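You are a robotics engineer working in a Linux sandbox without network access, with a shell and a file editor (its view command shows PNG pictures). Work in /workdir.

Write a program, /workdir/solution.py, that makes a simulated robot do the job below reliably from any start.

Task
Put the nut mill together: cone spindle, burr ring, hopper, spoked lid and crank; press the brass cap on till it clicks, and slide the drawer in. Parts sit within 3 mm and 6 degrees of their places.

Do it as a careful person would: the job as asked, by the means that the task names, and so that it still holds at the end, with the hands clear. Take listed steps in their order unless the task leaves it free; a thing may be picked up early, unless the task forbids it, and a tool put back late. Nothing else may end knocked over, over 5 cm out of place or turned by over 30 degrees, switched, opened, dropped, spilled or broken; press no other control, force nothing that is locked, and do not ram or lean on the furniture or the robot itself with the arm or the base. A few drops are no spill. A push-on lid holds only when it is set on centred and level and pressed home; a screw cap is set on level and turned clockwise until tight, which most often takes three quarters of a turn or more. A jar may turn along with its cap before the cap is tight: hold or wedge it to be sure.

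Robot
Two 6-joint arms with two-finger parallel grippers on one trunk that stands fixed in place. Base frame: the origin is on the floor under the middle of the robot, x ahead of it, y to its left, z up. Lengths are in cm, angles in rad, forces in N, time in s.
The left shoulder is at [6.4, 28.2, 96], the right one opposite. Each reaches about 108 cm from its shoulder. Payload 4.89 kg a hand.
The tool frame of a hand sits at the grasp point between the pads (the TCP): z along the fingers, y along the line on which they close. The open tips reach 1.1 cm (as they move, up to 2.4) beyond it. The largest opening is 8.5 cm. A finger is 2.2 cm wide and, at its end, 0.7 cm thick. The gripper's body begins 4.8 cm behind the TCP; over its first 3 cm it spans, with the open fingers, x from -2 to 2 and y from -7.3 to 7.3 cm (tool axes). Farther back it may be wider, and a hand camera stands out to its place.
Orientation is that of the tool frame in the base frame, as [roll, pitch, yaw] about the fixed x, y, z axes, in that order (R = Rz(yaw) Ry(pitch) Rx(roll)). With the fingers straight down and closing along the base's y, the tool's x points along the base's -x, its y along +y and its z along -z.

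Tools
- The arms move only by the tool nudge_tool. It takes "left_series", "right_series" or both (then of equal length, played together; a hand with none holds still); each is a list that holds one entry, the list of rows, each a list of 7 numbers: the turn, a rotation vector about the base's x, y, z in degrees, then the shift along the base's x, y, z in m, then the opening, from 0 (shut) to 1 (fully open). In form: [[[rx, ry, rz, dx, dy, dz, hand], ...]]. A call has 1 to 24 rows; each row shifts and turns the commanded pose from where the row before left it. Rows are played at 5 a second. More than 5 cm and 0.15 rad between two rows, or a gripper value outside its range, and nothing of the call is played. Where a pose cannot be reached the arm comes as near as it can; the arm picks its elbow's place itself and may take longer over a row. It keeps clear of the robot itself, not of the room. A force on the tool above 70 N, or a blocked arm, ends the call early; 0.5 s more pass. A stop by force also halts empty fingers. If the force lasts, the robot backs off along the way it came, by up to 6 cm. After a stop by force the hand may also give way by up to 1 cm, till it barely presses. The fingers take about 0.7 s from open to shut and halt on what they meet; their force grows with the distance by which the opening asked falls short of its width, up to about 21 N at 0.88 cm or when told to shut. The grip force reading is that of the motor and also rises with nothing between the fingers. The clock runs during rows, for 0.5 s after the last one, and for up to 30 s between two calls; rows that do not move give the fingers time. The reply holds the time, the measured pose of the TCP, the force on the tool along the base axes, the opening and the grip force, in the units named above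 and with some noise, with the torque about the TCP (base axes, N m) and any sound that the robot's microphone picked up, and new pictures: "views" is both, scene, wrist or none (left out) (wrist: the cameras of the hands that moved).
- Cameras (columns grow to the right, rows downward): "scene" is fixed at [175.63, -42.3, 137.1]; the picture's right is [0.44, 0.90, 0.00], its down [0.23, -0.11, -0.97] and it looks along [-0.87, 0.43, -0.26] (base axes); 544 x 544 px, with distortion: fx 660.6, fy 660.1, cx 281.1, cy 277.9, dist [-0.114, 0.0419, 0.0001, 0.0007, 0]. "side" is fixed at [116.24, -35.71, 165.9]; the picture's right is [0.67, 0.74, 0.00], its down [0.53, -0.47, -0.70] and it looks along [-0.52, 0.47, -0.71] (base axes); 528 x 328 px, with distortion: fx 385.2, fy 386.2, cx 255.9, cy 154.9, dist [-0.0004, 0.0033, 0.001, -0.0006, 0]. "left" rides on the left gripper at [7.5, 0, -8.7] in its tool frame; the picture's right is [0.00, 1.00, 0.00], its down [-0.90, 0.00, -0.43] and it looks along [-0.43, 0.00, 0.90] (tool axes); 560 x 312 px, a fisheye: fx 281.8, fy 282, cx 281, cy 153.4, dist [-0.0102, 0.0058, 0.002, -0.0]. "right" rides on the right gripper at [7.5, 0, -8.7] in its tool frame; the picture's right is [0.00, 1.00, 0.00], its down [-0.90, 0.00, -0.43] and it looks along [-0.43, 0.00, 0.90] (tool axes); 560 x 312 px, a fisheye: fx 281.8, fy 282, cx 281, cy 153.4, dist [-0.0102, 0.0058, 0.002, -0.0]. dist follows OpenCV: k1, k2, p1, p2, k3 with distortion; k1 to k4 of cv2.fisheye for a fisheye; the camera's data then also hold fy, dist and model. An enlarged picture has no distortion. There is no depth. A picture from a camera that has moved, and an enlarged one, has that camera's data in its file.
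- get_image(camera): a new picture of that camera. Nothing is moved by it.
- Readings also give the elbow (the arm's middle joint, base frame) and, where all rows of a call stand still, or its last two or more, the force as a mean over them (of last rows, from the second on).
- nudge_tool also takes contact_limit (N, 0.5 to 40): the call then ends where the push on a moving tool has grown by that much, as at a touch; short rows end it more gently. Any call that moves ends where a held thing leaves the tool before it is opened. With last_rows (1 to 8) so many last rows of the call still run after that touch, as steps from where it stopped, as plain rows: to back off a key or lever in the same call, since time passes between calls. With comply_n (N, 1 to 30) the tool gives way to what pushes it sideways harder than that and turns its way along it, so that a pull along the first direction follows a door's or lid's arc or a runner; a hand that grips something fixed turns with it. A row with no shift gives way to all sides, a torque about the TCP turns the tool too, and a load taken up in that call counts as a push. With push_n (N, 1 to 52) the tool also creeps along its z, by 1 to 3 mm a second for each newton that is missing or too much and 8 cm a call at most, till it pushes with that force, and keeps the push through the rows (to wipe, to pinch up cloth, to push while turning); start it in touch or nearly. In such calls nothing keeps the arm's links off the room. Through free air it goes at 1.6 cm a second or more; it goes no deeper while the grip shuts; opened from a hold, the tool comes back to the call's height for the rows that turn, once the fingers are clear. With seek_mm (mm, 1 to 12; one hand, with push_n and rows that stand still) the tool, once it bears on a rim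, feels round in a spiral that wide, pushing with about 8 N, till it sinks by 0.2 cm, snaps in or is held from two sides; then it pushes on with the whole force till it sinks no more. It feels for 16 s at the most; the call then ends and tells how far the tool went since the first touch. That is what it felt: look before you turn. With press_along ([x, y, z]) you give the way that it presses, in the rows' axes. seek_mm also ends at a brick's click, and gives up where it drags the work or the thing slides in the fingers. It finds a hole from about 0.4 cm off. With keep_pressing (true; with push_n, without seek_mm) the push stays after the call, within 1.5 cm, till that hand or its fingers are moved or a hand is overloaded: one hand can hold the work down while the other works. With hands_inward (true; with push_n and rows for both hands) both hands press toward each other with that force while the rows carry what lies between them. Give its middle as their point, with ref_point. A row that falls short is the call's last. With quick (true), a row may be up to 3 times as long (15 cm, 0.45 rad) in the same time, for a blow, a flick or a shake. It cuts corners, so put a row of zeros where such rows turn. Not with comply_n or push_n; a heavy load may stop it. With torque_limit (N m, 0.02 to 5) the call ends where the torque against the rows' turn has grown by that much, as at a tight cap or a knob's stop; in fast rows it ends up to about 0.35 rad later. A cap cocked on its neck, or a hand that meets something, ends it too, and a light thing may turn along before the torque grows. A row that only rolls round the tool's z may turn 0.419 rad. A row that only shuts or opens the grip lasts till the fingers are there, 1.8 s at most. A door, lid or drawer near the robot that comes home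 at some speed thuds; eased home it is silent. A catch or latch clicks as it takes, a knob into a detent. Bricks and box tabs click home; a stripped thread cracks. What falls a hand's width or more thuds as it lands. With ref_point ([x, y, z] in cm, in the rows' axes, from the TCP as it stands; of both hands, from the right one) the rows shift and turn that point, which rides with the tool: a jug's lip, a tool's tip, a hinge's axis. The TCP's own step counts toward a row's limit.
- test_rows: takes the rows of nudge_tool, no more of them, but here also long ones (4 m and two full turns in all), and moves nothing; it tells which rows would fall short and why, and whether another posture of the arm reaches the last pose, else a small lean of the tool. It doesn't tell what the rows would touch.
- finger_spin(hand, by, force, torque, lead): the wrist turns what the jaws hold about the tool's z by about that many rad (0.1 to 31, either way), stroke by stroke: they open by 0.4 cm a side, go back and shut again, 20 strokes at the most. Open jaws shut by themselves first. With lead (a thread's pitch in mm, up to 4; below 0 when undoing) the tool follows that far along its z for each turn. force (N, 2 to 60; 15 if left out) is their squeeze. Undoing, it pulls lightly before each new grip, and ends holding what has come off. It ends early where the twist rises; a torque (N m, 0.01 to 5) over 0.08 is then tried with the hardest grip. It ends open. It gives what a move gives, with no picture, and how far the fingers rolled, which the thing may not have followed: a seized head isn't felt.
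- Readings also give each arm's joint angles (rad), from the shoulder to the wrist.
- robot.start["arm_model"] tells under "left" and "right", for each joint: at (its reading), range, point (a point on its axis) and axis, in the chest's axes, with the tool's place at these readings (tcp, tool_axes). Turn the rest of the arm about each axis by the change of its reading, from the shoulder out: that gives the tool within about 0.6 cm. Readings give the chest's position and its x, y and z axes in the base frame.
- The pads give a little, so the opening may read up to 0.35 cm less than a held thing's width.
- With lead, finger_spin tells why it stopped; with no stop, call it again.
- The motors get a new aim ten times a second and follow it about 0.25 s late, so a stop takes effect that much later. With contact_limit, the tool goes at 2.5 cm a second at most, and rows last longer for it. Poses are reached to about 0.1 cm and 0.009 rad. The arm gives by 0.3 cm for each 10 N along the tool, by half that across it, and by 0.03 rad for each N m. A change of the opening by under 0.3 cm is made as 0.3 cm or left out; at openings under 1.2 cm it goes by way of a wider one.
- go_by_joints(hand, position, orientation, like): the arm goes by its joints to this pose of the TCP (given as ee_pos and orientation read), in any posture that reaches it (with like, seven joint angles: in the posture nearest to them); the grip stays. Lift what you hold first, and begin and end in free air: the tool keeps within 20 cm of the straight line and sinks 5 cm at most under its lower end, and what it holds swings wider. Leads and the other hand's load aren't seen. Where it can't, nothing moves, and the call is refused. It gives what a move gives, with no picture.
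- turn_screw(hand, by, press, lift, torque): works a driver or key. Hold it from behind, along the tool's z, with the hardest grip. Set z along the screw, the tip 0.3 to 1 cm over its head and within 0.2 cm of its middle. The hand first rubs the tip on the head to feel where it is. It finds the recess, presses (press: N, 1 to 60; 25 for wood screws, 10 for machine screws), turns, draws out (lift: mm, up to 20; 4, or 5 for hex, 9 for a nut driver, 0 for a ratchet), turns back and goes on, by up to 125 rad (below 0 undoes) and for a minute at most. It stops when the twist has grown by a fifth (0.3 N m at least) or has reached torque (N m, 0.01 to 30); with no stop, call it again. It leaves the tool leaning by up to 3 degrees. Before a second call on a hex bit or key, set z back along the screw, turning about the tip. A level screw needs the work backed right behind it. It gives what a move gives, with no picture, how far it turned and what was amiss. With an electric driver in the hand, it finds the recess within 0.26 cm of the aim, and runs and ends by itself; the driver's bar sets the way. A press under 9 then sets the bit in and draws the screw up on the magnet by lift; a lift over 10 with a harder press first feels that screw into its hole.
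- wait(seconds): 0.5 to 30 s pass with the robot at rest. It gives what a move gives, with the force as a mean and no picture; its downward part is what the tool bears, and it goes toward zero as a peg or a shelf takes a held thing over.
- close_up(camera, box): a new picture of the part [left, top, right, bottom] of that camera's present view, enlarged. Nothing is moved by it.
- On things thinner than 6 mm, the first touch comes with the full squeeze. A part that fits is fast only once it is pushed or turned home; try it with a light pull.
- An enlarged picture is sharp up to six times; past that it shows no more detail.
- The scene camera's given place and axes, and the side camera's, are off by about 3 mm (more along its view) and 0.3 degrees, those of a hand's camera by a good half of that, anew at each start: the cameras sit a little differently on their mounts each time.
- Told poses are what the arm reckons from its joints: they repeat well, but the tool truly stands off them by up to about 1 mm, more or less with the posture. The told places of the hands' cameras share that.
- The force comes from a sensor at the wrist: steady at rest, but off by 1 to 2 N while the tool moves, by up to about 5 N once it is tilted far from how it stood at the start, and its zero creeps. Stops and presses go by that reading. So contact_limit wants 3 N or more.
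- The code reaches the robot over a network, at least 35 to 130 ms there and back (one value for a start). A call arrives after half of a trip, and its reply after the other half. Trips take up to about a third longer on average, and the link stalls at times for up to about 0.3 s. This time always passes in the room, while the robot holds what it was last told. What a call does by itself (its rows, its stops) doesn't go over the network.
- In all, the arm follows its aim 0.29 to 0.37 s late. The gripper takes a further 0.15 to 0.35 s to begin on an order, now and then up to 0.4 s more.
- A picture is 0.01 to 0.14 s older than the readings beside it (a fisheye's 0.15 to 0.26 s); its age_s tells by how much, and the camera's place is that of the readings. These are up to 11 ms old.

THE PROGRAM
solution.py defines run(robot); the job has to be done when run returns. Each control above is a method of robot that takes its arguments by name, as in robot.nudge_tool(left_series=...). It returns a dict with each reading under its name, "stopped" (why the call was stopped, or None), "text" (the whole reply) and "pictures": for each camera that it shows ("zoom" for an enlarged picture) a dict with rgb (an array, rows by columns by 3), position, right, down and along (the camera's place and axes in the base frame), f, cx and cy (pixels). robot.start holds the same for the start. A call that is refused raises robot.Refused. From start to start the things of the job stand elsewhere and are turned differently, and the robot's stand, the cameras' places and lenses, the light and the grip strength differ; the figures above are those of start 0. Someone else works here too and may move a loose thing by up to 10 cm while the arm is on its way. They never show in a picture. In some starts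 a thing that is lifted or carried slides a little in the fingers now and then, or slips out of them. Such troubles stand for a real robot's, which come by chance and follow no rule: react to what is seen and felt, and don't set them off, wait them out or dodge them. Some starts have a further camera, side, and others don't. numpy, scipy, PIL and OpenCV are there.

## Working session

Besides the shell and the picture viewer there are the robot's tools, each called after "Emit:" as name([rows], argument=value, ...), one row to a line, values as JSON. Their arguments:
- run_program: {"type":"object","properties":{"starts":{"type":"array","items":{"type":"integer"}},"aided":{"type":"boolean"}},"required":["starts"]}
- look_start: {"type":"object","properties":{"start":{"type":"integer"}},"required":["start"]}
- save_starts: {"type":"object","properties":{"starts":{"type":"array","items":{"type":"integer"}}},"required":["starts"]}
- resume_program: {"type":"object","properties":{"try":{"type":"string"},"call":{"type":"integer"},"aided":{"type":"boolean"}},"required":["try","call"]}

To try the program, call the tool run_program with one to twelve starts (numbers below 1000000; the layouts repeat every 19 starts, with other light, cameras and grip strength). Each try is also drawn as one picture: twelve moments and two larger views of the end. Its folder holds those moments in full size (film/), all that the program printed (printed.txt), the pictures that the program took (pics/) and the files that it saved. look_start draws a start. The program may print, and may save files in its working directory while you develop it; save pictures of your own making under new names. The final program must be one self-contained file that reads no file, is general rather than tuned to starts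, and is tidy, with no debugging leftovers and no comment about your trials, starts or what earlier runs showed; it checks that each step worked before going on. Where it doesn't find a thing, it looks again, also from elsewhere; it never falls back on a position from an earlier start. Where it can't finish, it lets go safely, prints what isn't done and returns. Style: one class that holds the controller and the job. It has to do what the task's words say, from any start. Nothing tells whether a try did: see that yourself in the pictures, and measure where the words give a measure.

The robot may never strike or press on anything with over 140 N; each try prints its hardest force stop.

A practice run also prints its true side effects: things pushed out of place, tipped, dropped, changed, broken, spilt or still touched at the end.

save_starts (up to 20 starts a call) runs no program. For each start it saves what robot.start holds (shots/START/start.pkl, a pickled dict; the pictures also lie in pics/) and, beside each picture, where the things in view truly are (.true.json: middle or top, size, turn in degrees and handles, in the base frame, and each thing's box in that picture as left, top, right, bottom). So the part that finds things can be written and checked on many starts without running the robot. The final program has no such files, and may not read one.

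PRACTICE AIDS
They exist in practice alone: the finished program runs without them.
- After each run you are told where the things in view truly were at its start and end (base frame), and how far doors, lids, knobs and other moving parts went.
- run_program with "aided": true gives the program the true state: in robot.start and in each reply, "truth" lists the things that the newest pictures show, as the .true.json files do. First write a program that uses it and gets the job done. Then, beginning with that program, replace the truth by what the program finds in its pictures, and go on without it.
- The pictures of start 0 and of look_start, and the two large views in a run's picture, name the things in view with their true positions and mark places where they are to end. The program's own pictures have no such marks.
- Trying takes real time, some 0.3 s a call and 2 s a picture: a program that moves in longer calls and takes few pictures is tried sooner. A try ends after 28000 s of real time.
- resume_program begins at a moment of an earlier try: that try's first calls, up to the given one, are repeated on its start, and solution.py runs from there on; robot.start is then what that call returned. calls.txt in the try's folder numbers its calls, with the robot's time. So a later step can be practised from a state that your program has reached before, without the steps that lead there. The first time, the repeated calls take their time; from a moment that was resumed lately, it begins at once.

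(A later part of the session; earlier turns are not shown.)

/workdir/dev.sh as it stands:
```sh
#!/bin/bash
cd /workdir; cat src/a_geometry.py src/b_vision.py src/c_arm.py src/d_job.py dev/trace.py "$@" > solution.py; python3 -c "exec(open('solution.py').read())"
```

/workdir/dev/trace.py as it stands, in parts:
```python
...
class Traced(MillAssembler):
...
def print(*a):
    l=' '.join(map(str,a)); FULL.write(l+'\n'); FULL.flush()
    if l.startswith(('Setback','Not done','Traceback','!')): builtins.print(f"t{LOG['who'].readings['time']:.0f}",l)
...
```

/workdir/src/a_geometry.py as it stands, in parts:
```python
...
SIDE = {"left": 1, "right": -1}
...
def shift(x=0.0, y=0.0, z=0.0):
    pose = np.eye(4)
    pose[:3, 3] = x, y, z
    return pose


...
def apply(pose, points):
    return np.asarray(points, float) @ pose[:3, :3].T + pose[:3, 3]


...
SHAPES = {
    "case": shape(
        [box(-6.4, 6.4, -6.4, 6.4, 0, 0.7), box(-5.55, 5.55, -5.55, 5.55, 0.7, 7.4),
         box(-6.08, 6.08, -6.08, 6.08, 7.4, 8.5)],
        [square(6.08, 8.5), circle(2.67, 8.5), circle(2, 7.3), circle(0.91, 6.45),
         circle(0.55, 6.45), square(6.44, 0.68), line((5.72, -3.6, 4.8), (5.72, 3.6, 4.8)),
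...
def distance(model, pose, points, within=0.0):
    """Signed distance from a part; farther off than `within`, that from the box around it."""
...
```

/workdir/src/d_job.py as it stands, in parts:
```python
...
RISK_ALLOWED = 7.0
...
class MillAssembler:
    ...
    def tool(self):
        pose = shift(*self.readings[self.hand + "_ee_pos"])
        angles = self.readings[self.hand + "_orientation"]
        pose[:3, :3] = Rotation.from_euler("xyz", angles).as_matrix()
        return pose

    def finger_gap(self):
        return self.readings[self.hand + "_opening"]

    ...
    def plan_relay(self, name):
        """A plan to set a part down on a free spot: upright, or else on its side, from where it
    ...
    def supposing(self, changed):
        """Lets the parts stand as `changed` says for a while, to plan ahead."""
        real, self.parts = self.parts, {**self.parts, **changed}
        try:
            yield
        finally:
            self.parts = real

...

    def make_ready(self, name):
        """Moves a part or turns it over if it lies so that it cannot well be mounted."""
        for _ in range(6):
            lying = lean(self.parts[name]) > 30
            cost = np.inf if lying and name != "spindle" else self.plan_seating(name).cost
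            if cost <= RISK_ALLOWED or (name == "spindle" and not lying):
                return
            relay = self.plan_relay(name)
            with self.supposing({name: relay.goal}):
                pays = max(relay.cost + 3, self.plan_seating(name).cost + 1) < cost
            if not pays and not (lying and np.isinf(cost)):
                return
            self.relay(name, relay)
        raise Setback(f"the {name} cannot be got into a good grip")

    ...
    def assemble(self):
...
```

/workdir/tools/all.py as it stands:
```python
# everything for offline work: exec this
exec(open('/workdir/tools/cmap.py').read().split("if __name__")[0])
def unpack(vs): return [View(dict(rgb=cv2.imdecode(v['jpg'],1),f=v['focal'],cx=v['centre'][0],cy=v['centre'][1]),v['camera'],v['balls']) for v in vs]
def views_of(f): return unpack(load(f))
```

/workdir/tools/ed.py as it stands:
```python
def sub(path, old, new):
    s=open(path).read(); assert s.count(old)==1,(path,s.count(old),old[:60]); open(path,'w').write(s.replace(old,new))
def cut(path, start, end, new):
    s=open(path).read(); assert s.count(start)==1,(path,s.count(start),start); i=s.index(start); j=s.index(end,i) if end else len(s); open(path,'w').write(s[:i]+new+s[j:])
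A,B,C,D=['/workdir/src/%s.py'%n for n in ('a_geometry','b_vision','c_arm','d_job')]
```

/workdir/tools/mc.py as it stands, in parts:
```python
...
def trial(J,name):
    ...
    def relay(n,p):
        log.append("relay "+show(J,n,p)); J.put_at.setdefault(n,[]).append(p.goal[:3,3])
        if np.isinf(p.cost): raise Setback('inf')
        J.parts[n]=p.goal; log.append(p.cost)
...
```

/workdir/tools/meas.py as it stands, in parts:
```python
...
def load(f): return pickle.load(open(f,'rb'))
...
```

View /tmp/o.png

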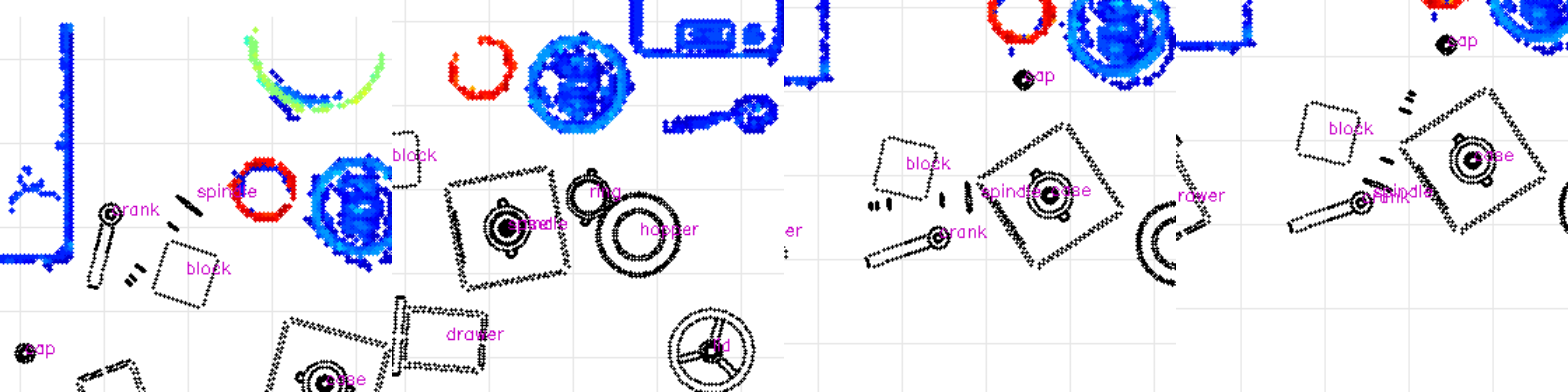

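```bash
cd /workdir; cat > /tmp/e.py <<'EOF'
exec(open('/workdir/tools/ed.py').read())
sub(D,'''    def make_ready(self, name):
''','''    def make_room(self, name):
        """Moves away a loose part that lies close to this one. Returns whether it did."""
        skin = apply(self.parts[name], SHAPES[name].skin)
        gaps = {other: distance(SHAPES[other], self.parts[other], skin, 4).min()
                for other in SEATS if other not in (name, *self.mounted)}
        for other in sorted(gaps, key=gaps.get):
            if gaps[other] < 4 and (plan := self.plan_relay(other)).cost < 2 * RISK_ALLOWED:
                self.relay(other, plan)
                return True
        return False

    def make_ready(self, name):
''')
sub(D,'''            relay = self.plan_relay(name)
''','''            relay = self.plan_relay(name)
            if min(cost, relay.cost) > 2.5 * RISK_ALLOWED and self.make_room(name):
                continue
''')
EOF
python3 /tmp/e.py; sed -i 's/log.append("relay "+show/log.append("relay "+(n+" " if n!=name else "")+show/' tools/mc.py;  export OMP_NUM_THREADS=1 OPENBLAS_NUM_THREADS=1; (timeout 500 python3 -u tools/mc.py 304,312 0 spindle crank cap ring > /tmp/b.txt 2>&1 &); timeout 500 python3 -u tools/mc.py 319,316 0 spindle crank cap ring; sleep 30; cat /tmp/b.txt
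```

```text
hi  319 17 ring lean 180 gap 0.9 relay hopper r tilt 0->0 c 1.0 ->lean 0 | relay l tilt 0->0 c 29.9 ->lean 180 | relay l tilt -45->44 c 7.6 ->lean 90 | relay l tilt -45->45 c 2.0 ->lean 0 | mount l tilt 35->35 c 2.0 ->lean 0 58s
hi  316 0 spindle lean 97 gap 0.4 relay crank l tilt -30->-30 c 3.2 ->lean 0 | relay l tilt 22->22 c 30.4 ->lean 97 | mount l tilt -42->55 c 16.9 ->lean 0 35s
BAD 304 14 spindle lean 97 gap 1.5 relay crank l tilt 30->30 c 3.4 ->lean 0 | relay r tilt -83->-83 c inf ->lean 97 | inf 33s
hi  312 0 spindle lean 97 gap 0.9 relay crank l tilt -30->-30 c 2.9 ->lean 0 | relay l tilt 19->19 c 45.4 ->lean 97 | mount l tilt -40->55 c 1.9 ->lean 0 39s
```

```bash
cd /workdir; cat > /tmp/e.py <<'EOF'
exec(open('/workdir/tools/ed.py').read())
cut(D,'    def make_room(self, name):','    def make_ready(self, name):','''    def make_room(self, name, cost):
        """Moves away a loose part that lies close to this one, if that lowers the cost of moving
        this one. Returns whether it did."""
        skin = apply(self.parts[name], SHAPES[name].skin)
        for other in set(SEATS) - {name, *self.mounted}:
            if distance(SHAPES[other], self.parts[other], skin, 4).min() < 4:
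                plan = self.plan_relay(other)
                with self.supposing({other: plan.goal}):
                    pays = max(plan.cost, self.plan_relay(name).cost) + 4 < cost
                if pays:
                    self.relay(other, plan)
                    return True
        return False

''')
sub(D,"> 2.5 * RISK_ALLOWED and self.make_room(name):","> 2.5 * RISK_ALLOWED and self.make_room(name, relay.cost):")
sub(D,"        for other in set(SEATS) - {name, *self.mounted}:\n","        for other in sorted(set(SEATS) - {name, *self.mounted}):\n")
EOF
python3 /tmp/e.py; export OMP_NUM_THREADS=1 OPENBLAS_NUM_THREADS=1; (timeout 560 python3 -u tools/mc.py 400 40 spindle  > /tmp/b.txt 2>&1 &); timeout 560 python3 -u tools/mc.py 319,316,323,327,331,335,339,343,325,329,333,337 0 spindle crank cap ring | sed 's/relay //g;s/tilt //g'; sleep 5; grep -c ^ok /tmp/b.txt;  grep -v ^ok /tmp/b.txt | sed 's/relay //g;s/tilt //g'; cat dev/drop.py; cat /tmp/cfg.py
```

```text
hi  319 17 ring lean 180 gap 0.9 hopper r 0->0 c 1.0 ->lean 0 | l 0->0 c 29.9 ->lean 180 | l -45->44 c 7.6 ->lean 90 | l -45->45 c 2.0 ->lean 0 | mount l 35->35 c 2.0 ->lean 0 62s
hi  316 0 spindle lean 97 gap 0.4 l 22->22 c 20.0 ->lean 97 | mount l -40->55 c 1.8 ->lean 0 24s
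ok  323 15 ring lean 180 gap 2.5 r -45->44 c 7.3 ->lean 90 | r 60->-30 c 1.1 ->lean 0 | mount r 35->35 c 2.0 ->lean 0 41s
ok  327 7 ring lean 90 gap 3.1 l 25->25 c 7.7 ->lean 90 | l 35->-55 c 2.3 ->lean 0 | mount r 35->35 c 2.0 ->lean 0 17s
ok  331 1 ring lean 180 gap 0.5 l 55->-34 c 8.2 ->lean 90 | r -45->45 c 1.3 ->lean 0 | mount l 35->35 c 2.0 ->lean 0 22s
ok  335 2 ring lean 180 gap 1.8 r -45->44 c 7.3 ->lean 90 | r 45->-45 c 1.1 ->lean 0 | mount l 35->35 c 2.0 ->lean 0 20s
ok  339 0 ring lean 180 gap 4.7 r -45->44 c 8.8 ->lean 90 | r 44->-45 c 3.2 ->lean 0 | mount r 35->35 c 2.3 ->lean 0 13s
ok  343 0 ring lean 90 gap 4.3 l 34->-55 c 3.6 ->lean 0 | mount l 35->35 c 2.0 ->lean 0 5s
hi  325 0 crank lean 75 gap 0.5 l -15->-15 c 24.7 ->lean 75 | r 44->-30 c 2.8 ->lean 0 | mount l 25->25 c 3.8 ->lean 0 57s
ok  329 12 crank lean 0 gap 3.0 mount l 25->25 c 2.5 ->lean 0 3s
ok  333 5 crank lean 75 gap 1.6 l 44->-30 c 2.9 ->lean 0 | mount r 25->25 c 2.4 ->lean 0 51s
ok  337 6 crank lean 0 gap 2.2 mount l 25->25 c 3.6 ->lean 0 3s
33
BAD 401 8 spindle lean 97 gap 1.4 r -83->-83 c inf ->lean 97 | inf 9s
hi  405 6 spindle lean 97 gap 3.3 l 36->36 c 20.3 ->lean 97 | mount l -40->55 c 1.8 ->lean 0 6s
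BAD 417 3 spindle lean 97 gap 0.5 r -83->-83 c inf ->lean 97 | inf 15s
hi  423 9 spindle lean 97 gap 0.4 drawer r 0->0 c 0.8 ->lean 0 | r 6->6 c 41.5 ->lean 97 | mount r -40->55 c 1.9 ->lean 0 33s
hi  430 2 spindle lean 97 gap 1.4 l -7->-7 c 43.5 ->lean 97 | mount r -40->55 c 1.7 ->lean 0 17s
BAD 432 14 spindle lean 97 gap 1.3 r -83->-83 c inf ->lean 97 | inf 8s
BAD 438 17 spindle lean 97 gap 1.3 r -83->-83 c inf ->lean 97 | inf 8s
# induced drops: the fingers open during a carry
import random
_travel=Traced.travel
def dtravel(s,goal):
    if not hasattr(s,'rng'):
        s.rng=random.Random(int(abs(s.robot.start['left_ee_pos'][0]*1000))+DROPSEED); s.todrop=set(s.rng.sample(DROPS,min(len(DROPS),NDROPS)))
    if s.held in s.todrop:
        s.todrop.discard(s.held); r=s.route(goal)
        mill=s.parts['case'][:2,3]; far=[i for i in range(len(r)) if np.linalg.norm(apply(r[i]@s.in_hand,middle_of(SHAPES[s.held]))[:2]-mill)>DROPFAR]
        i=s.rng.choice(far) if far else 0
        s.play([*r[:i+1],r[i]])
        if DROPTILT and s.rng.random()<0.7:
            c=shift(*apply(s.aim@s.in_hand,middle_of(SHAPES[s.held])))
            s.move(shift(z=2)@c@turn(*s.aim[:3,1]*DROPTILT*s.rng.choice((-1,1)))@inverse(c)@s.aim)
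        n,s.held=s.held,None; s.set_fingers(s.finger_gap()+1.2); s.held=n; s.set_fingers(0.0)
    _travel(s,goal)
Traced.travel=dtravel
SETBACKS_ALLOWED=6
DROPS=['spindle','cap']; NDROPS=2; DROPSEED=0; DROPFAR=10; DROPTILT=20
```

```bash
cd /workdir; cat /tmp/x.py; grep -n " 50[0-9]\.\| 51[0-9]\." runs/034_start139/calls.txt | head -12; head -3 runs/034_start139/calls.txt
```

```text
def restore(robot,hand):
    s=Traced(robot); s.parts,cl,s.camera_error,s.mounted,s.work_area=STATE; s.clutter=cKDTree(cl); s.hand=hand; s.aim=s.tool(); s.opening=min(s.finger_gap(),8.5)
    return s
def run(robot):
    s=restore(robot,'right'); P=builtins.print
    class R:
        def __getattr__(_,k): return getattr(robot,k)
        start=dict(robot.start,pictures={h:dict(rgb=np.zeros((312,560,3)),cx=281,cy=153.4,f=281.8) for h in SIDE})
    s.robot=R()
    for label,g in (('90/.6',Grip(2.4,4.0,[(90,0,0),(270,0,0)],[0.6],{25:0})),('180/.15',Grip(2.4,4.0,[(180,0,0)],[0.15],{25:0})),('135/.15',Grip(2.4,4.0,[(135,0,0),(225,0,0)],[0.15],{25:0})),('180/.6',Grip(2.4,4.0,[(180,0,0)],[0.6],{25:0})),('90/.5/12',Grip(2.4,4.0,[(90,0,0),(270,0,0)],[0.5],{12:0}))):
        try:
            home=upright(s.parts['crank']); home[2,3]=90
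            plan=s.plan('crank',g,[home]); s.pick_up('crank',plan); o=[lean(s.parts['crank'])]
            a=s.aim.copy()
            for k in range(3):
                s.move(shift(0,-8,3)@a,3); s.move(a,3); s.measure_load(); o.append(lean(s.parts['crank']))
                if o[-1]>15: break
            P(label,np.round(o,1),s.readings[s.hand+'_finger_force'],s.readings[s.hand+'_opening'],s.in_hand[:3,3])
            s.put_down(home); s.parts['crank']=s.examine('crank',s.parts['crank']).pose
        except Setback as e:
            P(label,e); s.recover(); s.parts['crank']=s.examine('crank',s.parts.get('crank',home)).pose
222:222 502.3 s nudge_tool
223:223 505.1 s nudge_tool
224:224 510.4 s nudge_tool
225:225 514.9 s nudge_tool
226:226 517.0 s nudge_tool
227:227 517.0 s close_up
228:228 519.1 s nudge_tool
229:229 519.2 s close_up
1 3.3 s nudge_tool
2 7.8 s nudge_tool
3 10.1 s nudge_tool
```

```bash
cd /workdir; cat > tools/mkresume.py <<'EOF'
# mkresume.py stock.pkl hand [lost part x y z] -> /tmp/x.py (append to dev build, use with resume_program)
import sys,pickle,base64,zlib
st=pickle.load(open(sys.argv[1],'rb'))
open('/tmp/x.py','w').write(f'''
import base64,zlib
STATE=pickle.loads(zlib.decompress(base64.b64decode({base64.b64encode(zlib.compress(pickle.dumps(st)))!r})))
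SETBACKS_ALLOWED=6
def run(robot):
    s=Traced(robot); s.parts,cl,s.camera_error,s.mounted,s.work_area=STATE; s.clutter=cKDTree(cl); s.hand={sys.argv[2]!r}; s.aim=s.tool(); s.opening=min(s.finger_gap(),8.5)
    class R:
        def __getattr__(_,k): return getattr(robot,k)
        start=dict(robot.start,pictures={{h:dict(rgb=np.zeros((312,560,3)),cx=281,cy=153.4,f=281.8) for h in SIDE}})
    s.robot=R(); s.disturbed=set(s.mounted); a={sys.argv[3:]!r}
    if a: s.disturbed.add(a[0]); s.parts.pop(a[0],None); s.last_seen[a[0]]=shift(*map(float,a[1:]))
    try: s.assemble()
    except Exception: print('Traceback '+traceback.format_exc()[-900:])
''')
EOF
grep "PLAN cap" runs/034_start139/log.txt | head -1; python3 tools/mkresume.py runs/034_start139/stock2.pkl right cap 87 5.3 105.4; ./dev.sh /tmp/x.py; rm -f log.txt
```

```text
PLAN cap t481 left head -75->-89 tilt 45->45 cost 3.7 goal [ 82.62   0.22 107.54] yaw -13.9 lean 0.0
```

```bash
cd /workdir; python3 tools/mkresume.py runs/034_start139/stock2.pkl left cap 87 5.3 105.4; ./dev.sh /tmp/x.py; rm -f log.txt
```

```text
(no output)
```

Emit:
resume_program(try="034_start139", call=223)

```text
start 139: the program ran to its end; ended at 957 s after 184 calls; force stops 0; side effects: none; picture: runs/035_start139/film.png
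truly, at the start (base frame, cm): nut mill case middle [82.5, 4.7, 94.2], turned -89.0 degrees; cone spindle middle [83.7, 23.7, 97.1], turned -76.0 degrees; burr ring middle [70.3, -4.0, 91.2], turned 49.0 degrees; hopper middle [87.9, -16.2, 92.7], turned 84.0 degrees; spoked lid middle [73.5, -19.3, 91.3], turned -147.0 degrees; crank middle [78.3, 41.3, 92.0], turned -93.0 degrees; mill drawer middle [70.9, 24.3, 92.2], turned 23.0 degrees; brass cap middle [93.0, 6.9, 90.9], turned 21.0 degrees
truly, at the end (base frame, cm): nut mill case middle [82.6, 0.3, 94.2], turned -88.0 degrees; cone spindle middle [82.6, 0.3, 101.7], turned -90.0 degrees; burr ring middle [82.6, 0.3, 98.5], turned 91.0 degrees; hopper middle [82.7, 0.3, 101.2], turned 82.0 degrees; spoked lid middle [82.6, 0.3, 104.6], turned -150.0 degrees; crank middle [82.6, -4.0, 107.8], turned -90.0 degrees; mill drawer middle [80.1, 0.1, 93.2], turned -88.0 degrees; brass cap middle [82.6, 0.2, 108.3], turned 4.0 degrees
truly, parts that move: kitchen scale tare button slides from 0 (shut) to 2 (open) mm: -0 at the start, -0 to -0 on the way, -0 at the end
```

```bash
cd /workdir; grep -v "^   far\|^   [a-z]* \[" runs/035_start139/log.txt | cut -c1-170 | head -60
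```

```text
EXAM 1 cap guess [103.49  15.04  91.82] yaw -179.8 lean 177.3 -> 0.87 [103.41  15.04  91.8 ] yaw -179.9 lean 179.6
STOCK cpu 72.5 t 613.5 {'left': array([0.17, 0.09, 0.06]), 'right': array([ 0.18, -0.02,  0.12])}
PLAN cap t614 left head -60->150 tilt 55->-35 cost 18.4 goal [ 73.54 -13.99  91.04] yaw 60.0 lean 90.0
   ROUTE gap -0.5 at row 11/12 held None
   fit001 cap sup 1.00 [103.3   15.04  91.84] yaw 180.0 lean 179.6 d [-0.11  0.    0.04] r [-0.    0.   -0.08]
   fit002 cap sup 1.00 [103.33  15.05  91.92] yaw 180.0 lean 179.6 d [0.04 0.01 0.08] r [ 0.  0. -0.]
   fit003 cap sup 0.98 [103.27  15.01  95.  ] yaw -179.9 lean 179.4 d [-0.05 -0.01  0.04] r [-0.35  0.28  0.1 ]
   ROUTE gap 0.1 at row 0/47 held cap
   fit004 cap sup 0.95 [ 73.5  -14.04  94.24] yaw 61.6 lean 87.5 d [ 0.05 -0.03  0.06] r [-1.21 -2.13 -0.08]
   t684 [4.0] stop=in row 21 (left hand): touch p [ 72.99 -13.78  92.74] off [-0.01 -0.01  7.04] F [0.1, -1.3, 1.3] T [0.14, 0.04, 0.1] op 2.04
EXAM 2 cap guess [ 73.55 -14.01  91.08] yaw 60.5 lean 89.5 -> 0.71 [ 73.5  -14.12  91.08] yaw 60.0 lean 90.5
PLAN cap t703 right head -30->-30 tilt -35->55 cost 3.4 goal [70.61 -4.17 90.  ] yaw 90.0 lean 0.0
   fit005 cap sup 0.99 [ 73.62 -14.33  91.03] yaw 59.4 lean 90.5 d [ 0.12 -0.2  -0.05] r [-0.   -0.   -0.64]
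   fit006 cap sup 0.99 [ 73.56 -14.33  90.99] yaw 59.2 lean 90.5 d [-0.06  0.   -0.04] r [-0.   -0.   -0.16]
   fit007 cap sup 0.99 [ 73.49 -14.36  93.94] yaw 59.5 lean 89.8 d [-0.04 -0.04 -0.04] r [-0.41 -0.54 -0.17]
   fit008 cap sup 0.99 [70.62 -4.12 93.02] yaw 90.1 lean 0.4 d [ 0.01 -0.01 -0.  ] r [ 0.   -0.18 -0.03]
   t770 [4.0] stop=in row 20 (right hand): touch p [69.12 -3.27 92.71] off [-0.05  0.01  7.01] F [4.8, -1.7, 2.1] T [0.25, 0.44, 0.0] op 2.08
EXAM 3 cap guess [70.55 -4.15 90.  ] yaw 90.1 lean 0.2 -> 0.88 [70.57 -4.21 89.93] yaw 88.4 lean 0.3
PLAN cap t786 right head 58->61 tilt 25->25 cost 2.9 goal [ 82.83   0.29 107.52] yaw 91.0 lean 0.0
   fit009 cap sup 0.98 [70.62 -4.05 89.92] yaw 88.4 lean 0.3 d [ 0.06  0.17 -0.01] r [0.   0.   0.02]
   fit010 cap sup 1.00 [70.63 -4.09 89.95] yaw 88.4 lean 0.3 d [ 0.01 -0.04  0.02] r [ 0. -0.  0.]
   fit011 cap sup 0.99 [70.66 -4.16 92.96] yaw 88.6 lean 0.2 d [ 0.08 -0.06  0.05] r [-0.02  0.03  0.05]
   fit012 cap sup 0.97 [ 81.79  -1.43 109.52] yaw 91.0 lean 0.4 d [0.   0.01 0.02] r [ 0.08  0.2  -0.08]
   fit013 spindle sup 0.90 [82.78  0.02 95.1 ] yaw 1.0 lean 0.2 d [-0.03 -0.23  0.  ] r [ 0.    0.01 -0.  ]
   fit014 spindle sup 0.89 [82.78  0.02 95.11] yaw 1.1 lean 0.2 d [-0.01 -0.    0.  ] r [-0.01  0.03  0.05]
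   t842 [4.0] stop=in row 15 (right hand): touch p [ 82.5   -0.24 110.46] off [-0.02  0.03  0.28] F [1.3, -1.4, 0.8] T [0.15, 0.21, 0.12] op 2.04
   t844 [10, [0, 0, -1]] stop=None p [ 82.46  -0.25 110.42] off [-0.05  0.   -0.04] F [1.3, -0.9, 9.5] T [0.19, 0.18, 0.11] op 2.04
   t846 [15, [0, 0, -1]] stop=None p [ 82.49  -0.27 110.33] off [ 0.   -0.02 -0.11] F [0.4, -0.6, 13.7] T [0.31, 0.13, 0.09] op 2.04
   >> heard snap
   fit015 cap sup 0.97 [ 82.75   0.12 107.43] yaw 91.6 lean 1.0 d [-0.  0. -0.] r [ 0.23 -0.17  0.01]
   fit016 case sup 1.00 [82.82  0.29 90.  ] yaw -178.6 lean 0.0 d [ 0.03  0.24 -0.  ] r [-0.   -0.   -0.22]
   fit017 case sup 0.96 [82.83  0.3  90.01] yaw -178.5 lean 0.0 d [0.01 0.01 0.01] r [0.   0.   0.04]
   fit018 cap sup 0.91 [ 82.81   0.16 107.45] yaw 91.6 lean 1.4 d [-0.08 -0.29  0.02] r [1.1  0.16 0.01]
SEAT cap [ 0.03  0.14 -0.07] 1.4
PLAN drawer t859 left head 113->1 tilt 30->30 cost 1.2 goal [77.63  0.17 91.15] yaw -178.5 lean 0.0
   fit019 drawer sup 0.93 [70.2  26.11 89.93] yaw -66.5 lean 0.0 d [ 0.05  0.21 -0.07] r [0.   0.   0.01]
   fit020 drawer sup 0.93 [70.16 26.12 89.94] yaw -66.5 lean 0.0 d [-0.04  0.01  0.01] r [ 0.   -0.    0.01]
   fit021 drawer sup 0.90 [70.29 26.19 92.87] yaw -66.5 lean 0.2 d [0.13 0.06 0.  ] r [ 0.13 -0.14 -0.02]
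   fit022 drawer sup 0.63 [70.3  25.89 92.39] yaw -66.0 lean 0.8 d [ 0.13 -0.24  0.22] r [-0.43 -0.71  0.47]
   fit023 drawer sup 0.72 [69.75 26.56 91.74] yaw -66.8 lean 2.3 d [-0.41  0.43  0.36] r [ 2.13  0.94 -0.32]
   fit024 drawer sup 0.89 [70.28 26.2  92.87] yaw -66.5 lean 0.6 d [ 0.31 -0.37 -0.2 ] r [-8.58 -3.95 -0.03]
   fit025 drawer sup 0.64 [70.35 25.85 92.4 ] yaw -65.6 lean 4.0 d [-0.04  0.23  0.24] r [6.32 1.29 1.05]
   fit026 drawer sup 0.70 [70.2  26.3  92.99] yaw -66.4 lean 6.0 d [ 0.38 -0.62 -0.66] r [-12.73  -5.89   0.04]
   fit027 drawer sup 0.48 [70.63 25.11 92.07] yaw -66.8 lean 16.7 d [-0.    0.06  0.21] r [ 2.98  1.44 -0.31]
   fit028 drawer sup 0.54 [70.04 26.4  93.32] yaw -66.0 lean 13.1 d [ 0.33 -0.77 -0.96] r [-15.14  -7.56   0.2 ]
   fit029 drawer sup 0.47 [70.99 24.32 91.92] yaw -66.6 lean 27.5 d [ 0.09 -0.12  0.26] r [ 2.39  0.85 -0.03]
   fit030 drawer sup 0.95 [69.22  0.03 94.19] yaw -178.5 lean 0.4 d [0.02 0.02 0.  ] r [ 0.17 -0.12  0.04]
   fit031 case sup 0.94 [82.67  0.19 90.06] yaw -178.4 lean 0.0 d [-0.16 -0.1   0.06] r [-0.    0.    0.09]
PLAN drawer t920 left head 2->2 tilt 45->45 cost 0.7 goal [83.37  0.21 91.03] yaw -178.4 lean 0.0
   fit032 drawer sup 0.87 [77.76 -0.03 91.1 ] yaw -178.2 lean 3.6 d [ 0.02 -0.01 -0.11] r [ 0.17 -3.8   0.1 ]
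   fit033 drawer sup 0.92 [77.77  0.   91.05] yaw -178.1 lean 3.1 d [ 0.01  0.03 -0.05] r [-0.14  0.46  0.12]
   t942 [6] stop=in row 24 (left hand): touch p [73.39 -0.3  94.14] off [-1.1  -0.15 -0.03] F [-1.6, -2.0, 1.0] T [0.16, 0.04, 0.28] op 3.16
   fit034 case sup 0.90 [82.73  0.22 90.15] yaw -178.5 lean 0.0 d [0.06 0.03 0.09] r [-0.    0.   -0.03]
   fit035 drawer sup 0.73 [82.13  0.11 91.11] yaw -178.4 lean 0.0 d [ 0.09 -0.09 -0.02] r [0.   0.   0.04]
SEAT drawer [ 0.    0.09 -0.02] 0.0
```

```bash
cd /workdir; ./dev.sh; rm -f log.txt; cp -r src src_c11
```

```text
(no output)
```

Emit:
run_program(starts=[142,143,144,145,146,147,148,149,150])

```text
start 142: the program ran to its end; ended at 890 s after 370 calls; force stops 0; side effects: none; picture: runs/036_start142/film.png
truly, at the start (base frame, cm): nut mill case middle [64.0, 2.0, 94.2], turned -90.0 degrees; cone spindle middle [70.0, 15.7, 97.1], turned -125.0 degrees; burr ring middle [47.1, -0.5, 91.2], turned 124.0 degrees; hopper middle [59.7, -11.7, 92.7], turned -166.0 degrees; spoked lid middle [52.8, -26.5, 91.3], turned 95.0 degrees; crank middle [63.5, 31.9, 92.0], turned 58.0 degrees; mill drawer middle [54.2, 16.8, 92.2], turned -88.0 degrees; brass cap middle [50.4, 30.1, 90.9], turned -65.0 degrees; spindle block middle [70.0, 15.7, 90.9], turned -125.0 degrees
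truly, at the end (base frame, cm): nut mill case middle [64.0, 2.0, 94.2], turned -90.0 degrees; cone spindle middle [64.0, 2.0, 101.7], turned -91.0 degrees; burr ring middle [64.0, 2.0, 98.5], turned 90.0 degrees; hopper middle [63.9, 2.0, 101.2], turned -175.0 degrees; spoked lid middle [64.0, 2.0, 104.6], turned 90.0 degrees; crank middle [64.0, 6.3, 107.8], turned 89.0 degrees; mill drawer middle [61.4, 1.9, 93.2], turned -90.0 degrees; brass cap middle [63.9, 2.1, 108.3], turned -66.0 degrees
truly, parts that move: hanging ring turns from -80 (shut) to 80 (open) degrees: -0 at the start, -0 to -0 on the way, -0 at the end; kitchen scale tare button slides from 0 (shut) to 2 (open) mm: -0 at the start, -0 to -0 on the way, -0 at the end
t269 !SLIP hopper at [ 59.67 -11.65  92.94] yaw 0.1 lean 0.1 case [64.1  2.2] heard 
t269 Setback: the hopper slipped out of the fingers.

start 143: the program ran to its end; ended at 999 s after 411 calls; force stops 0; side effects: none; picture: runs/036_start143/film.png
truly, at the start (base frame, cm): nut mill case middle [67.1, 12.3, 94.2], turned -109.0 degrees; cone spindle middle [72.8, 27.4, 97.1], turned -82.0 degrees; burr ring middle [53.1, 11.5, 91.2], turned -126.0 degrees; hopper middle [62.7, -3.2, 92.7], turned -84.0 degrees; spoked lid middle [60.8, -18.0, 91.3], turned 82.0 degrees; crank middle [59.5, 47.7, 92.0], turned -95.0 degrees; mill drawer middle [57.6, 29.9, 92.2], turned -102.0 degrees; brass cap middle [49.2, 45.9, 90.9], turned 134.0 degrees; spindle block middle [72.8, 27.4, 90.9], turned -82.0 degrees; teaspoon middle [78.5, -12.0, 90.7], turned -82.0 degrees
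truly, at the end (base frame, cm): nut mill case middle [67.1, 12.3, 94.2], turned -109.0 degrees; cone spindle middle [67.0, 12.3, 101.7], turned -109.0 degrees; burr ring middle [67.0, 12.3, 98.5], turned -109.0 degrees; hopper middle [67.0, 12.3, 101.2], turned -85.0 degrees; spoked lid middle [67.0, 12.3, 104.6], turned 85.0 degrees; crank middle [65.6, 8.3, 107.8], turned -109.0 degrees; mill drawer middle [64.7, 13.3, 93.2], turned -109.0 degrees; brass cap middle [67.0, 12.2, 108.3], turned 130.0 degrees
truly, parts that move: kitchen scale tare button slides from 0 (shut) to 2 (open) mm: -0 at the start, -0 to -0 on the way, -0 at the end
t196 Setback: the ring is not where it was.
t450 Setback: the ring is not where it was.

start 144: the program ran to its end; ended at 799 s after 332 calls; force stops 0; side effects: none; picture: runs/036_start144/film.png
truly, at the start (base frame, cm): nut mill case middle [60.4, -3.0, 94.2], turned 172.0 degrees; cone spindle middle [77.8, 7.7, 97.1], turned -92.0 degrees; burr ring middle [75.9, -6.2, 91.2], turned -103.0 degrees; hopper middle [71.8, -22.8, 92.7], turned -62.0 degrees; spoked lid middle [55.2, -22.6, 91.3], turned -40.0 degrees; crank middle [68.8, 27.7, 92.0], turned 30.0 degrees; mill drawer middle [59.6, 12.4, 92.2], turned -81.0 degrees; brass cap middle [63.3, 35.5, 90.9], turned 74.0 degrees; teaspoon middle [83.5, -27.0, 90.7], turned -82.0 degrees
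truly, at the end (base frame, cm): nut mill case middle [60.4, -3.0, 94.2], turned 172.0 degrees; cone spindle middle [60.5, -3.0, 101.7], turned -98.0 degrees; burr ring middle [60.4, -3.0, 98.5], turned 172.0 degrees; hopper middle [60.4, -3.0, 101.2], turned -55.0 degrees; spoked lid middle [60.5, -3.0, 104.6], turned -42.0 degrees; crank middle [64.7, -3.6, 107.8], turned -8.0 degrees; mill drawer middle [60.9, -0.5, 93.2], turned 172.0 degrees; brass cap middle [60.6, -3.0, 108.3], turned 66.0 degrees
truly, parts that move: hanging ring turns from -80 (shut) to 80 (open) degrees: -0 at the start, -0 to -0 on the way, -0 at the end; kitchen scale tare button slides from 0 (shut) to 2 (open) mm: -0 at the start, -0 to -0 on the way, -0 at the end
t270 Setback: the hopper is not where it was.

start 145: the program ran to its end; ended at 613 s after 268 calls; force stops 0; side effects: none; picture: runs/036_start145/film.png
truly, at the start (base frame, cm): nut mill case middle [69.7, 6.5, 94.2], turned -54.0 degrees; cone spindle middle [84.6, 14.3, 97.1], turned -102.0 degrees; burr ring middle [64.9, -10.0, 91.2], turned -147.0 degrees; hopper middle [83.1, -15.5, 92.7], turned 93.0 degrees; spoked lid middle [70.8, -21.0, 91.3], turned 87.0 degrees; crank middle [78.1, 25.7, 92.0], turned -159.0 degrees; mill drawer middle [66.2, 24.0, 92.2], turned -1.0 degrees; brass cap middle [85.3, 35.9, 90.9], turned -102.0 degrees
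truly, at the end (base frame, cm): nut mill case middle [69.7, 6.5, 94.2], turned -54.0 degrees; cone spindle middle [69.8, 6.5, 101.7], turned -144.0 degrees; burr ring middle [69.7, 6.5, 98.5], turned 126.0 degrees; hopper middle [69.7, 6.4, 101.2], turned 96.0 degrees; spoked lid middle [69.8, 6.5, 104.6], turned 86.0 degrees; crank middle [73.2, 9.0, 107.8], turned 37.0 degrees; mill drawer middle [67.6, 5.0, 93.2], turned -54.0 degrees; brass cap middle [69.8, 6.5, 108.3], turned -110.0 degrees
truly, parts that move: hanging ring turns from -80 (shut) to 80 (open) degrees: -0 at the start, -0 to -0 on the way, -0 at the end; kitchen scale tare button slides from 0 (shut) to 2 (open) mm: -0 at the start, -0 to -0 on the way, -0 at the end

start 146: the program ran to its end; ended at 797 s after 332 calls; force stops 0; side effects: none; picture: runs/036_start146/film.png
truly, at the start (base frame, cm): nut mill case middle [63.9, 4.7, 94.2], turned -93.0 degrees; cone spindle middle [72.0, 17.2, 97.1], turned -95.0 degrees; burr ring middle [49.4, -7.3, 91.2], turned 117.0 degrees; hopper middle [61.3, -11.8, 92.7], turned -99.0 degrees; spoked lid middle [64.8, -26.0, 91.3], turned -157.0 degrees; crank middle [56.4, 26.7, 92.0], turned -106.0 degrees; mill drawer middle [50.2, 10.2, 92.2], turned 172.0 degrees; brass cap middle [54.6, 35.9, 90.9], turned -73.0 degrees; spindle block middle [72.0, 17.2, 90.9], turned -95.0 degrees; drinking glass middle [84.5, 6.0, 95.5], turned -90.0 degrees
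truly, at the end (base frame, cm): nut mill case middle [63.9, 4.7, 94.2], turned -93.0 degrees; cone spindle middle [63.9, 4.6, 101.7], turned -93.0 degrees; burr ring middle [63.8, 4.7, 98.5], turned 87.0 degrees; hopper middle [63.8, 4.7, 101.2], turned -101.0 degrees; spoked lid middle [63.9, 4.6, 104.6], turned -151.0 degrees; crank middle [63.6, 0.4, 107.8], turned -93.0 degrees; mill drawer middle [61.3, 4.7, 93.2], turned -93.0 degrees; brass cap middle [63.8, 4.5, 108.3], turned -91.0 degrees
truly, parts that move: hanging ring turns from -80 (shut) to 80 (open) degrees: -0 at the start, -0 to -0 on the way, -0 at the end; kitchen scale tare button slides from 0 (shut) to 2 (open) mm: -0 at the start, -0 to -0 on the way, -0 at the end
t471 Setback: the cap is not where it was.

start 147: the program ran to its end; ended at 767 s after 331 calls; force stops 0; side effects: none; picture: runs/036_start147/film.png
truly, at the start (base frame, cm): nut mill case middle [71.3, -6.5, 94.2], turned -105.0 degrees; cone spindle middle [84.3, 10.4, 97.1], turned -108.0 degrees; burr ring middle [58.0, -9.8, 91.2], turned -65.0 degrees; hopper middle [77.9, -28.7, 92.7], turned 19.0 degrees; spoked lid middle [62.9, -29.0, 91.3], turned 93.0 degrees; crank middle [87.4, 20.3, 92.0], turned 166.0 degrees; mill drawer middle [66.8, 17.9, 92.2], turned -70.0 degrees; brass cap middle [74.8, 29.5, 90.9], turned 113.0 degrees
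truly, at the end (base frame, cm): nut mill case middle [71.3, -6.5, 94.2], turned -105.0 degrees; cone spindle middle [71.3, -6.6, 101.7], turned -103.0 degrees; burr ring middle [71.3, -6.5, 98.5], turned -105.0 degrees; hopper middle [71.2, -6.6, 101.2], turned 20.0 degrees; spoked lid middle [71.3, -6.6, 104.6], turned 98.0 degrees; crank middle [70.4, -10.7, 107.8], turned -103.0 degrees; mill drawer middle [68.8, -5.9, 93.2], turned -105.0 degrees; brass cap middle [71.3, -6.7, 108.3], turned 116.0 degrees
truly, parts that move: hanging ring turns from -80 (shut) to 80 (open) degrees: -0 at the start, -0 to -0 on the way, -0 at the end; kitchen scale tare button slides from 0 (shut) to 2 (open) mm: -0 at the start, -0 to -0 on the way, -0 at the end
t402 Setback: the crank is not where it was.

start 148: the program ran to its end; ended at 702 s after 303 calls; force stops 0; side effects: none; picture: runs/036_start148/film.png
truly, at the start (base frame, cm): nut mill case middle [64.7, -2.8, 94.2], turned 164.0 degrees; cone spindle middle [75.9, 15.2, 97.1], turned -97.0 degrees; burr ring middle [52.5, -30.4, 91.2], turned 103.0 degrees; hopper middle [73.3, -17.8, 92.7], turned -91.0 degrees; spoked lid middle [63.7, -31.2, 91.3], turned -18.0 degrees; crank middle [60.4, 10.2, 92.0], turned -16.0 degrees; mill drawer middle [63.0, 29.9, 92.2], turned 63.0 degrees; brass cap middle [60.5, 18.2, 90.9], turned 169.0 degrees; spindle block middle [75.9, 15.2, 90.9], turned -97.0 degrees
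truly, at the end (base frame, cm): nut mill case middle [64.8, -2.9, 94.2], turned -176.0 degrees; cone spindle middle [64.8, -2.9, 101.7], turned -92.0 degrees; burr ring middle [64.7, -2.9, 98.5], turned -176.0 degrees; hopper middle [64.7, -2.9, 101.2], turned -88.0 degrees; spoked lid middle [64.7, -2.9, 104.6], turned -22.0 degrees; crank middle [68.9, -3.0, 107.8], turned -1.0 degrees; mill drawer middle [64.7, -0.4, 93.2], turned -176.0 degrees; brass cap middle [64.8, -2.9, 108.3], turned 167.0 degrees
truly, parts that move: hanging ring turns from -80 (shut) to 80 (open) degrees: -0 at the start, -0 to -0 on the way, -0 at the end; kitchen scale tare button slides from 0 (shut) to 2 (open) mm: -0 at the start, -0 to -0 on the way, -0 at the end

start 149: the program ran to its end; ended at 620 s after 269 calls; force stops 0; side effects: none; picture: runs/036_start149/film.png
truly, at the start (base frame, cm): nut mill case middle [87.7, 17.7, 94.2], turned -86.0 degrees; cone spindle middle [93.7, 33.4, 97.1], turned -111.0 degrees; burr ring middle [72.0, 10.5, 91.2], turned 97.0 degrees; hopper middle [89.1, 2.0, 92.7], turned -93.0 degrees; spoked lid middle [75.4, -9.6, 91.3], turned -157.0 degrees; crank middle [73.5, 52.0, 92.0], turned -124.0 degrees; mill drawer middle [78.4, 37.4, 92.2], turned -72.0 degrees; brass cap middle [72.6, 20.7, 90.9], turned 49.0 degrees
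truly, at the end (base frame, cm): nut mill case middle [87.7, 17.7, 94.2], turned -86.0 degrees; cone spindle middle [87.8, 17.6, 101.7], turned -85.0 degrees; burr ring middle [87.7, 17.6, 98.5], turned 94.0 degrees; hopper middle [87.7, 17.7, 101.2], turned -90.0 degrees; spoked lid middle [87.7, 17.7, 104.6], turned -147.0 degrees; crank middle [88.1, 13.5, 107.8], turned -85.0 degrees; mill drawer middle [85.2, 17.6, 93.2], turned -86.0 degrees; brass cap middle [87.8, 17.6, 108.3], turned 40.0 degrees
truly, parts that move: kitchen scale tare button slides from 0 (shut) to 2 (open) mm: -0 at the start, -0 to -0 on the way, -0 at the end

start 150: the program ran to its end; ended at 831 s after 355 calls; force stops 0; side effects: none; picture: runs/036_start150/film.png
truly, at the start (base frame, cm): nut mill case middle [77.9, 17.6, 94.2], turned 170.0 degrees; cone spindle middle [83.4, 31.5, 97.1], turned -86.0 degrees; burr ring middle [80.0, -10.5, 91.2], turned 169.0 degrees; hopper middle [74.5, 2.0, 92.7], turned -91.0 degrees; spoked lid middle [60.6, -6.6, 91.3], turned -46.0 degrees; crank middle [77.1, 44.5, 92.0], turned 152.0 degrees; mill drawer middle [62.2, 27.0, 92.2], turned 176.0 degrees; brass cap middle [64.9, 45.1, 90.9], turned -56.0 degrees
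truly, at the end (base frame, cm): nut mill case middle [75.3, 17.7, 94.2], turned -170.0 degrees; cone spindle middle [75.3, 17.7, 101.7], turned -78.0 degrees; burr ring middle [75.3, 17.8, 98.5], turned -171.0 degrees; hopper middle [75.4, 17.7, 101.2], turned -93.0 degrees; spoked lid middle [75.4, 17.7, 104.6], turned -41.0 degrees; crank middle [71.3, 16.9, 107.8], turned -168.0 degrees; mill drawer middle [74.8, 20.2, 93.2], turned -170.0 degrees; brass cap middle [75.3, 17.7, 108.3], turned -58.0 degrees
truly, parts that move: kitchen scale tare button slides from 0 (shut) to 2 (open) mm: -0 at the start, -0 to -0 on the way, -0 at the end
t299 Setback: the hopper is not where it was.
```

```bash
cd /workdir; grep -v "^   far" runs/036_start143/log.txt | awk '/PLAN ring/{p=1} /PLAN hopper/{p=0} p' | grep -v "^   [a-z]* \[" | cut -c1-150; echo; grep "spindle" runs/036_start148/log.txt | grep -v far | cut -c1-150 | awk 'NR<8 || NR>18'
```

```text
PLAN ring t182 left head -80->-64 tilt 35->35 cost 2.0 goal [67.07 12.33 97.38] yaw 160.6 lean 0.0
   fit015 ring sup 0.98 [53.07 11.51 90.02] yaw 143.7 lean 0.0 d [-0.03 -0.05  0.02] r [ 0.    0.   -1.54]
   fit016 ring sup 0.98 [53.07 11.51 90.02] yaw 143.7 lean 0.0 d [ 0. -0.  0.] r [ 0.    0.   -0.01]
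   fit017 ring sup 0.19 [53.1  11.51 90.01] yaw 143.6 lean 0.0 d [ 0.02 -0.   -0.01] r [-0.   -0.   -0.13]
   fit018 ring sup 0.27 [53.78 12.33 90.  ] yaw 146.4 lean 0.0 d [ 0.71  0.82 -0.02] r [-0.    0.    2.68]
Setback: the ring is not where it was.
EXAM 1 ring guess [48.46  3.34 90.17] yaw 162.0 lean 3.4 -> 0.92 [48.38  3.26 90.03] yaw 162.5 lean 0.2
STOCK cpu 203.0 t 311.7 {'left': array([ 0.38, -0.14,  0.02]), 'right': array([ 0.12,  0.14, -0.  ])}
PLAN ring t312 right head 118->116 tilt 35->35 cost 2.0 goal [67.07 12.37 97.3 ] yaw 160.5 lean 0.0
   fit019 ring sup 0.98 [48.35  3.32 90.05] yaw 162.8 lean 0.2 d [-0.02  0.07  0.02] r [-0.    0.    0.29]
   fit020 ring sup 0.98 [48.35  3.32 90.05] yaw 162.8 lean 0.2 d [-0.  0.  0.] r [-0. -0.  0.]
   fit021 ring sup 0.95 [48.31  3.33 90.  ] yaw 162.9 lean 0.2 d [-0.04  0.   -0.05] r [-0.    0.    0.12]
   fit022 ring sup 0.95 [48.31  3.33 90.  ] yaw 162.9 lean 0.2 d [-0. -0. -0.] r [-0. -0.  0.]
   fit023 ring sup 0.97 [48.23  3.34 93.02] yaw 163.2 lean 0.3 d [-0.1  -0.02  0.06] r [-0.18  0.26  0.28]
   fit024 ring sup 0.96 [48.23  3.34 93.02] yaw 163.2 lean 0.3 d [-0.  0.  0.] r [ 0.   -0.    0.01]
   fit025 ring sup 0.89 [ 70.47   5.12 109.42] yaw 160.5 lean 0.2 d [ 0.02 -0.01  0.  ] r [-0.08 -0.09 -0.  ]
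   fit026 ring sup 0.90 [ 70.48   5.11 109.41] yaw 160.5 lean 0.4 d [ 0.02 -0.01  0.69] r [-0.2  -0.32  0.08]
   fit027 ring sup 0.49 [ 70.44   5.35 108.41] yaw 158.8 lean 2.0 d [-0.02  0.22  0.49] r [ 2.09  0.21 -1.69]
   fit028 ring sup 0.89 [ 70.47   5.12 109.42] yaw 160.5 lean 0.2 d [ 0.21 -0.41  0.28] r [-8.88 -4.23 -0.07]
   fit029 ring sup 0.87 [ 70.51   5.09 109.4 ] yaw 160.5 lean 1.4 d [-0.14  0.37  0.23] r [8.14 3.17 0.12]
   fit030 ring sup 0.68 [ 70.33   5.4  109.54] yaw 164.0 lean 9.0 d [ 0.26 -0.54  0.3 ] r [-9.67 -5.21  3.  ]
   fit031 ring sup 0.62 [ 70.65   4.68 109.5 ] yaw 160.7 lean 14.2 d [-0.19  0.36  0.19] r [ 5.06  3.02 -0.62]
   fit032 ring sup 0.43 [ 69.96   6.23 109.09] yaw 163.1 lean 27.1 d [ 0.07 -0.08 -0.33] r [-2.68 -1.09 -0.89]
   fit033 ring sup 0.59 [ 70.67   4.6  109.57] yaw 160.8 lean 16.9 d [-0.34  0.63  0.06] r [11.5   6.4  -0.98]
   fit034 ring sup 0.89 [ 70.47   5.12 109.42] yaw 160.5 lean 0.2 d [-0.  0.  0.] r [0. 0. 0.]
   fit035 case sup 0.97 [66.99 12.34 89.98] yaw 160.7 lean 0.0 d [-0.08 -0.03 -0.02] r [-0.   -0.    0.19]
   t395 [4.0] stop=in row 19 (right hand): touch p [ 67.28  11.78 101.03] off [-0.01  0.01  0.34] F [-1.7, 1.3, 2.1] T [-0.18, -0.3, -0.1] op 4.99
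   fit036 case sup 0.98 [66.97 12.36 90.03] yaw 160.7 lean 0.0 d [-0.02  0.02  0.05] r [-0. -0.  0.]
   fit037 ring sup 0.98 [66.99 12.31 97.38] yaw 161.2 lean 1.2 d [ 0.02 -0.03  0.01] r [-0.39 -1.16  0.24]
   fit038 ring sup 0.98 [66.99 12.31 97.38] yaw 161.2 lean 1.2 d [-0. -0.  0.] r [-0.    0.    0.01]
SEAT ring [-0.04  0.04  0.05] 1.2

   spindle [75.93 15.15 90.5 ] yaw 83.6 lean 0.0
PLAN spindle t169 right head 84->94 tilt 25->25 cost 0.8 goal [64.63 -2.92 95.08] yaw 93.9 lean 0.0
   fit013 spindle sup 0.95 [75.88 15.29 90.5 ] yaw 83.3 lean 0.0 d [-0.05  0.14 -0.  ] r [-0.   0.  -0.3]
   fit014 spindle sup 0.97 [75.87 15.3  90.5 ] yaw 83.4 lean 0.0 d [-0.02  0.02  0.01] r [-0.    0.    0.05]
   fit015 spindle sup 0.97 [75.86 15.3  93.55] yaw 83.2 lean 0.2 d [-0.02 -0.01  0.05] r [-0.16  0.07 -0.17]
   fit016 spindle sup 0.98 [65.   -6.99 99.69] yaw 93.5 lean 0.2 d [ 0.02 -0.02  0.01] r [-0.03 -0.1  -0.18]
   fit019 spindle sup 0.93 [64.72 -2.86 95.22] yaw 92.5 lean 0.3 d [-0.02 -0.03  0.02] r [-0.24  0.42 -1.01]
```

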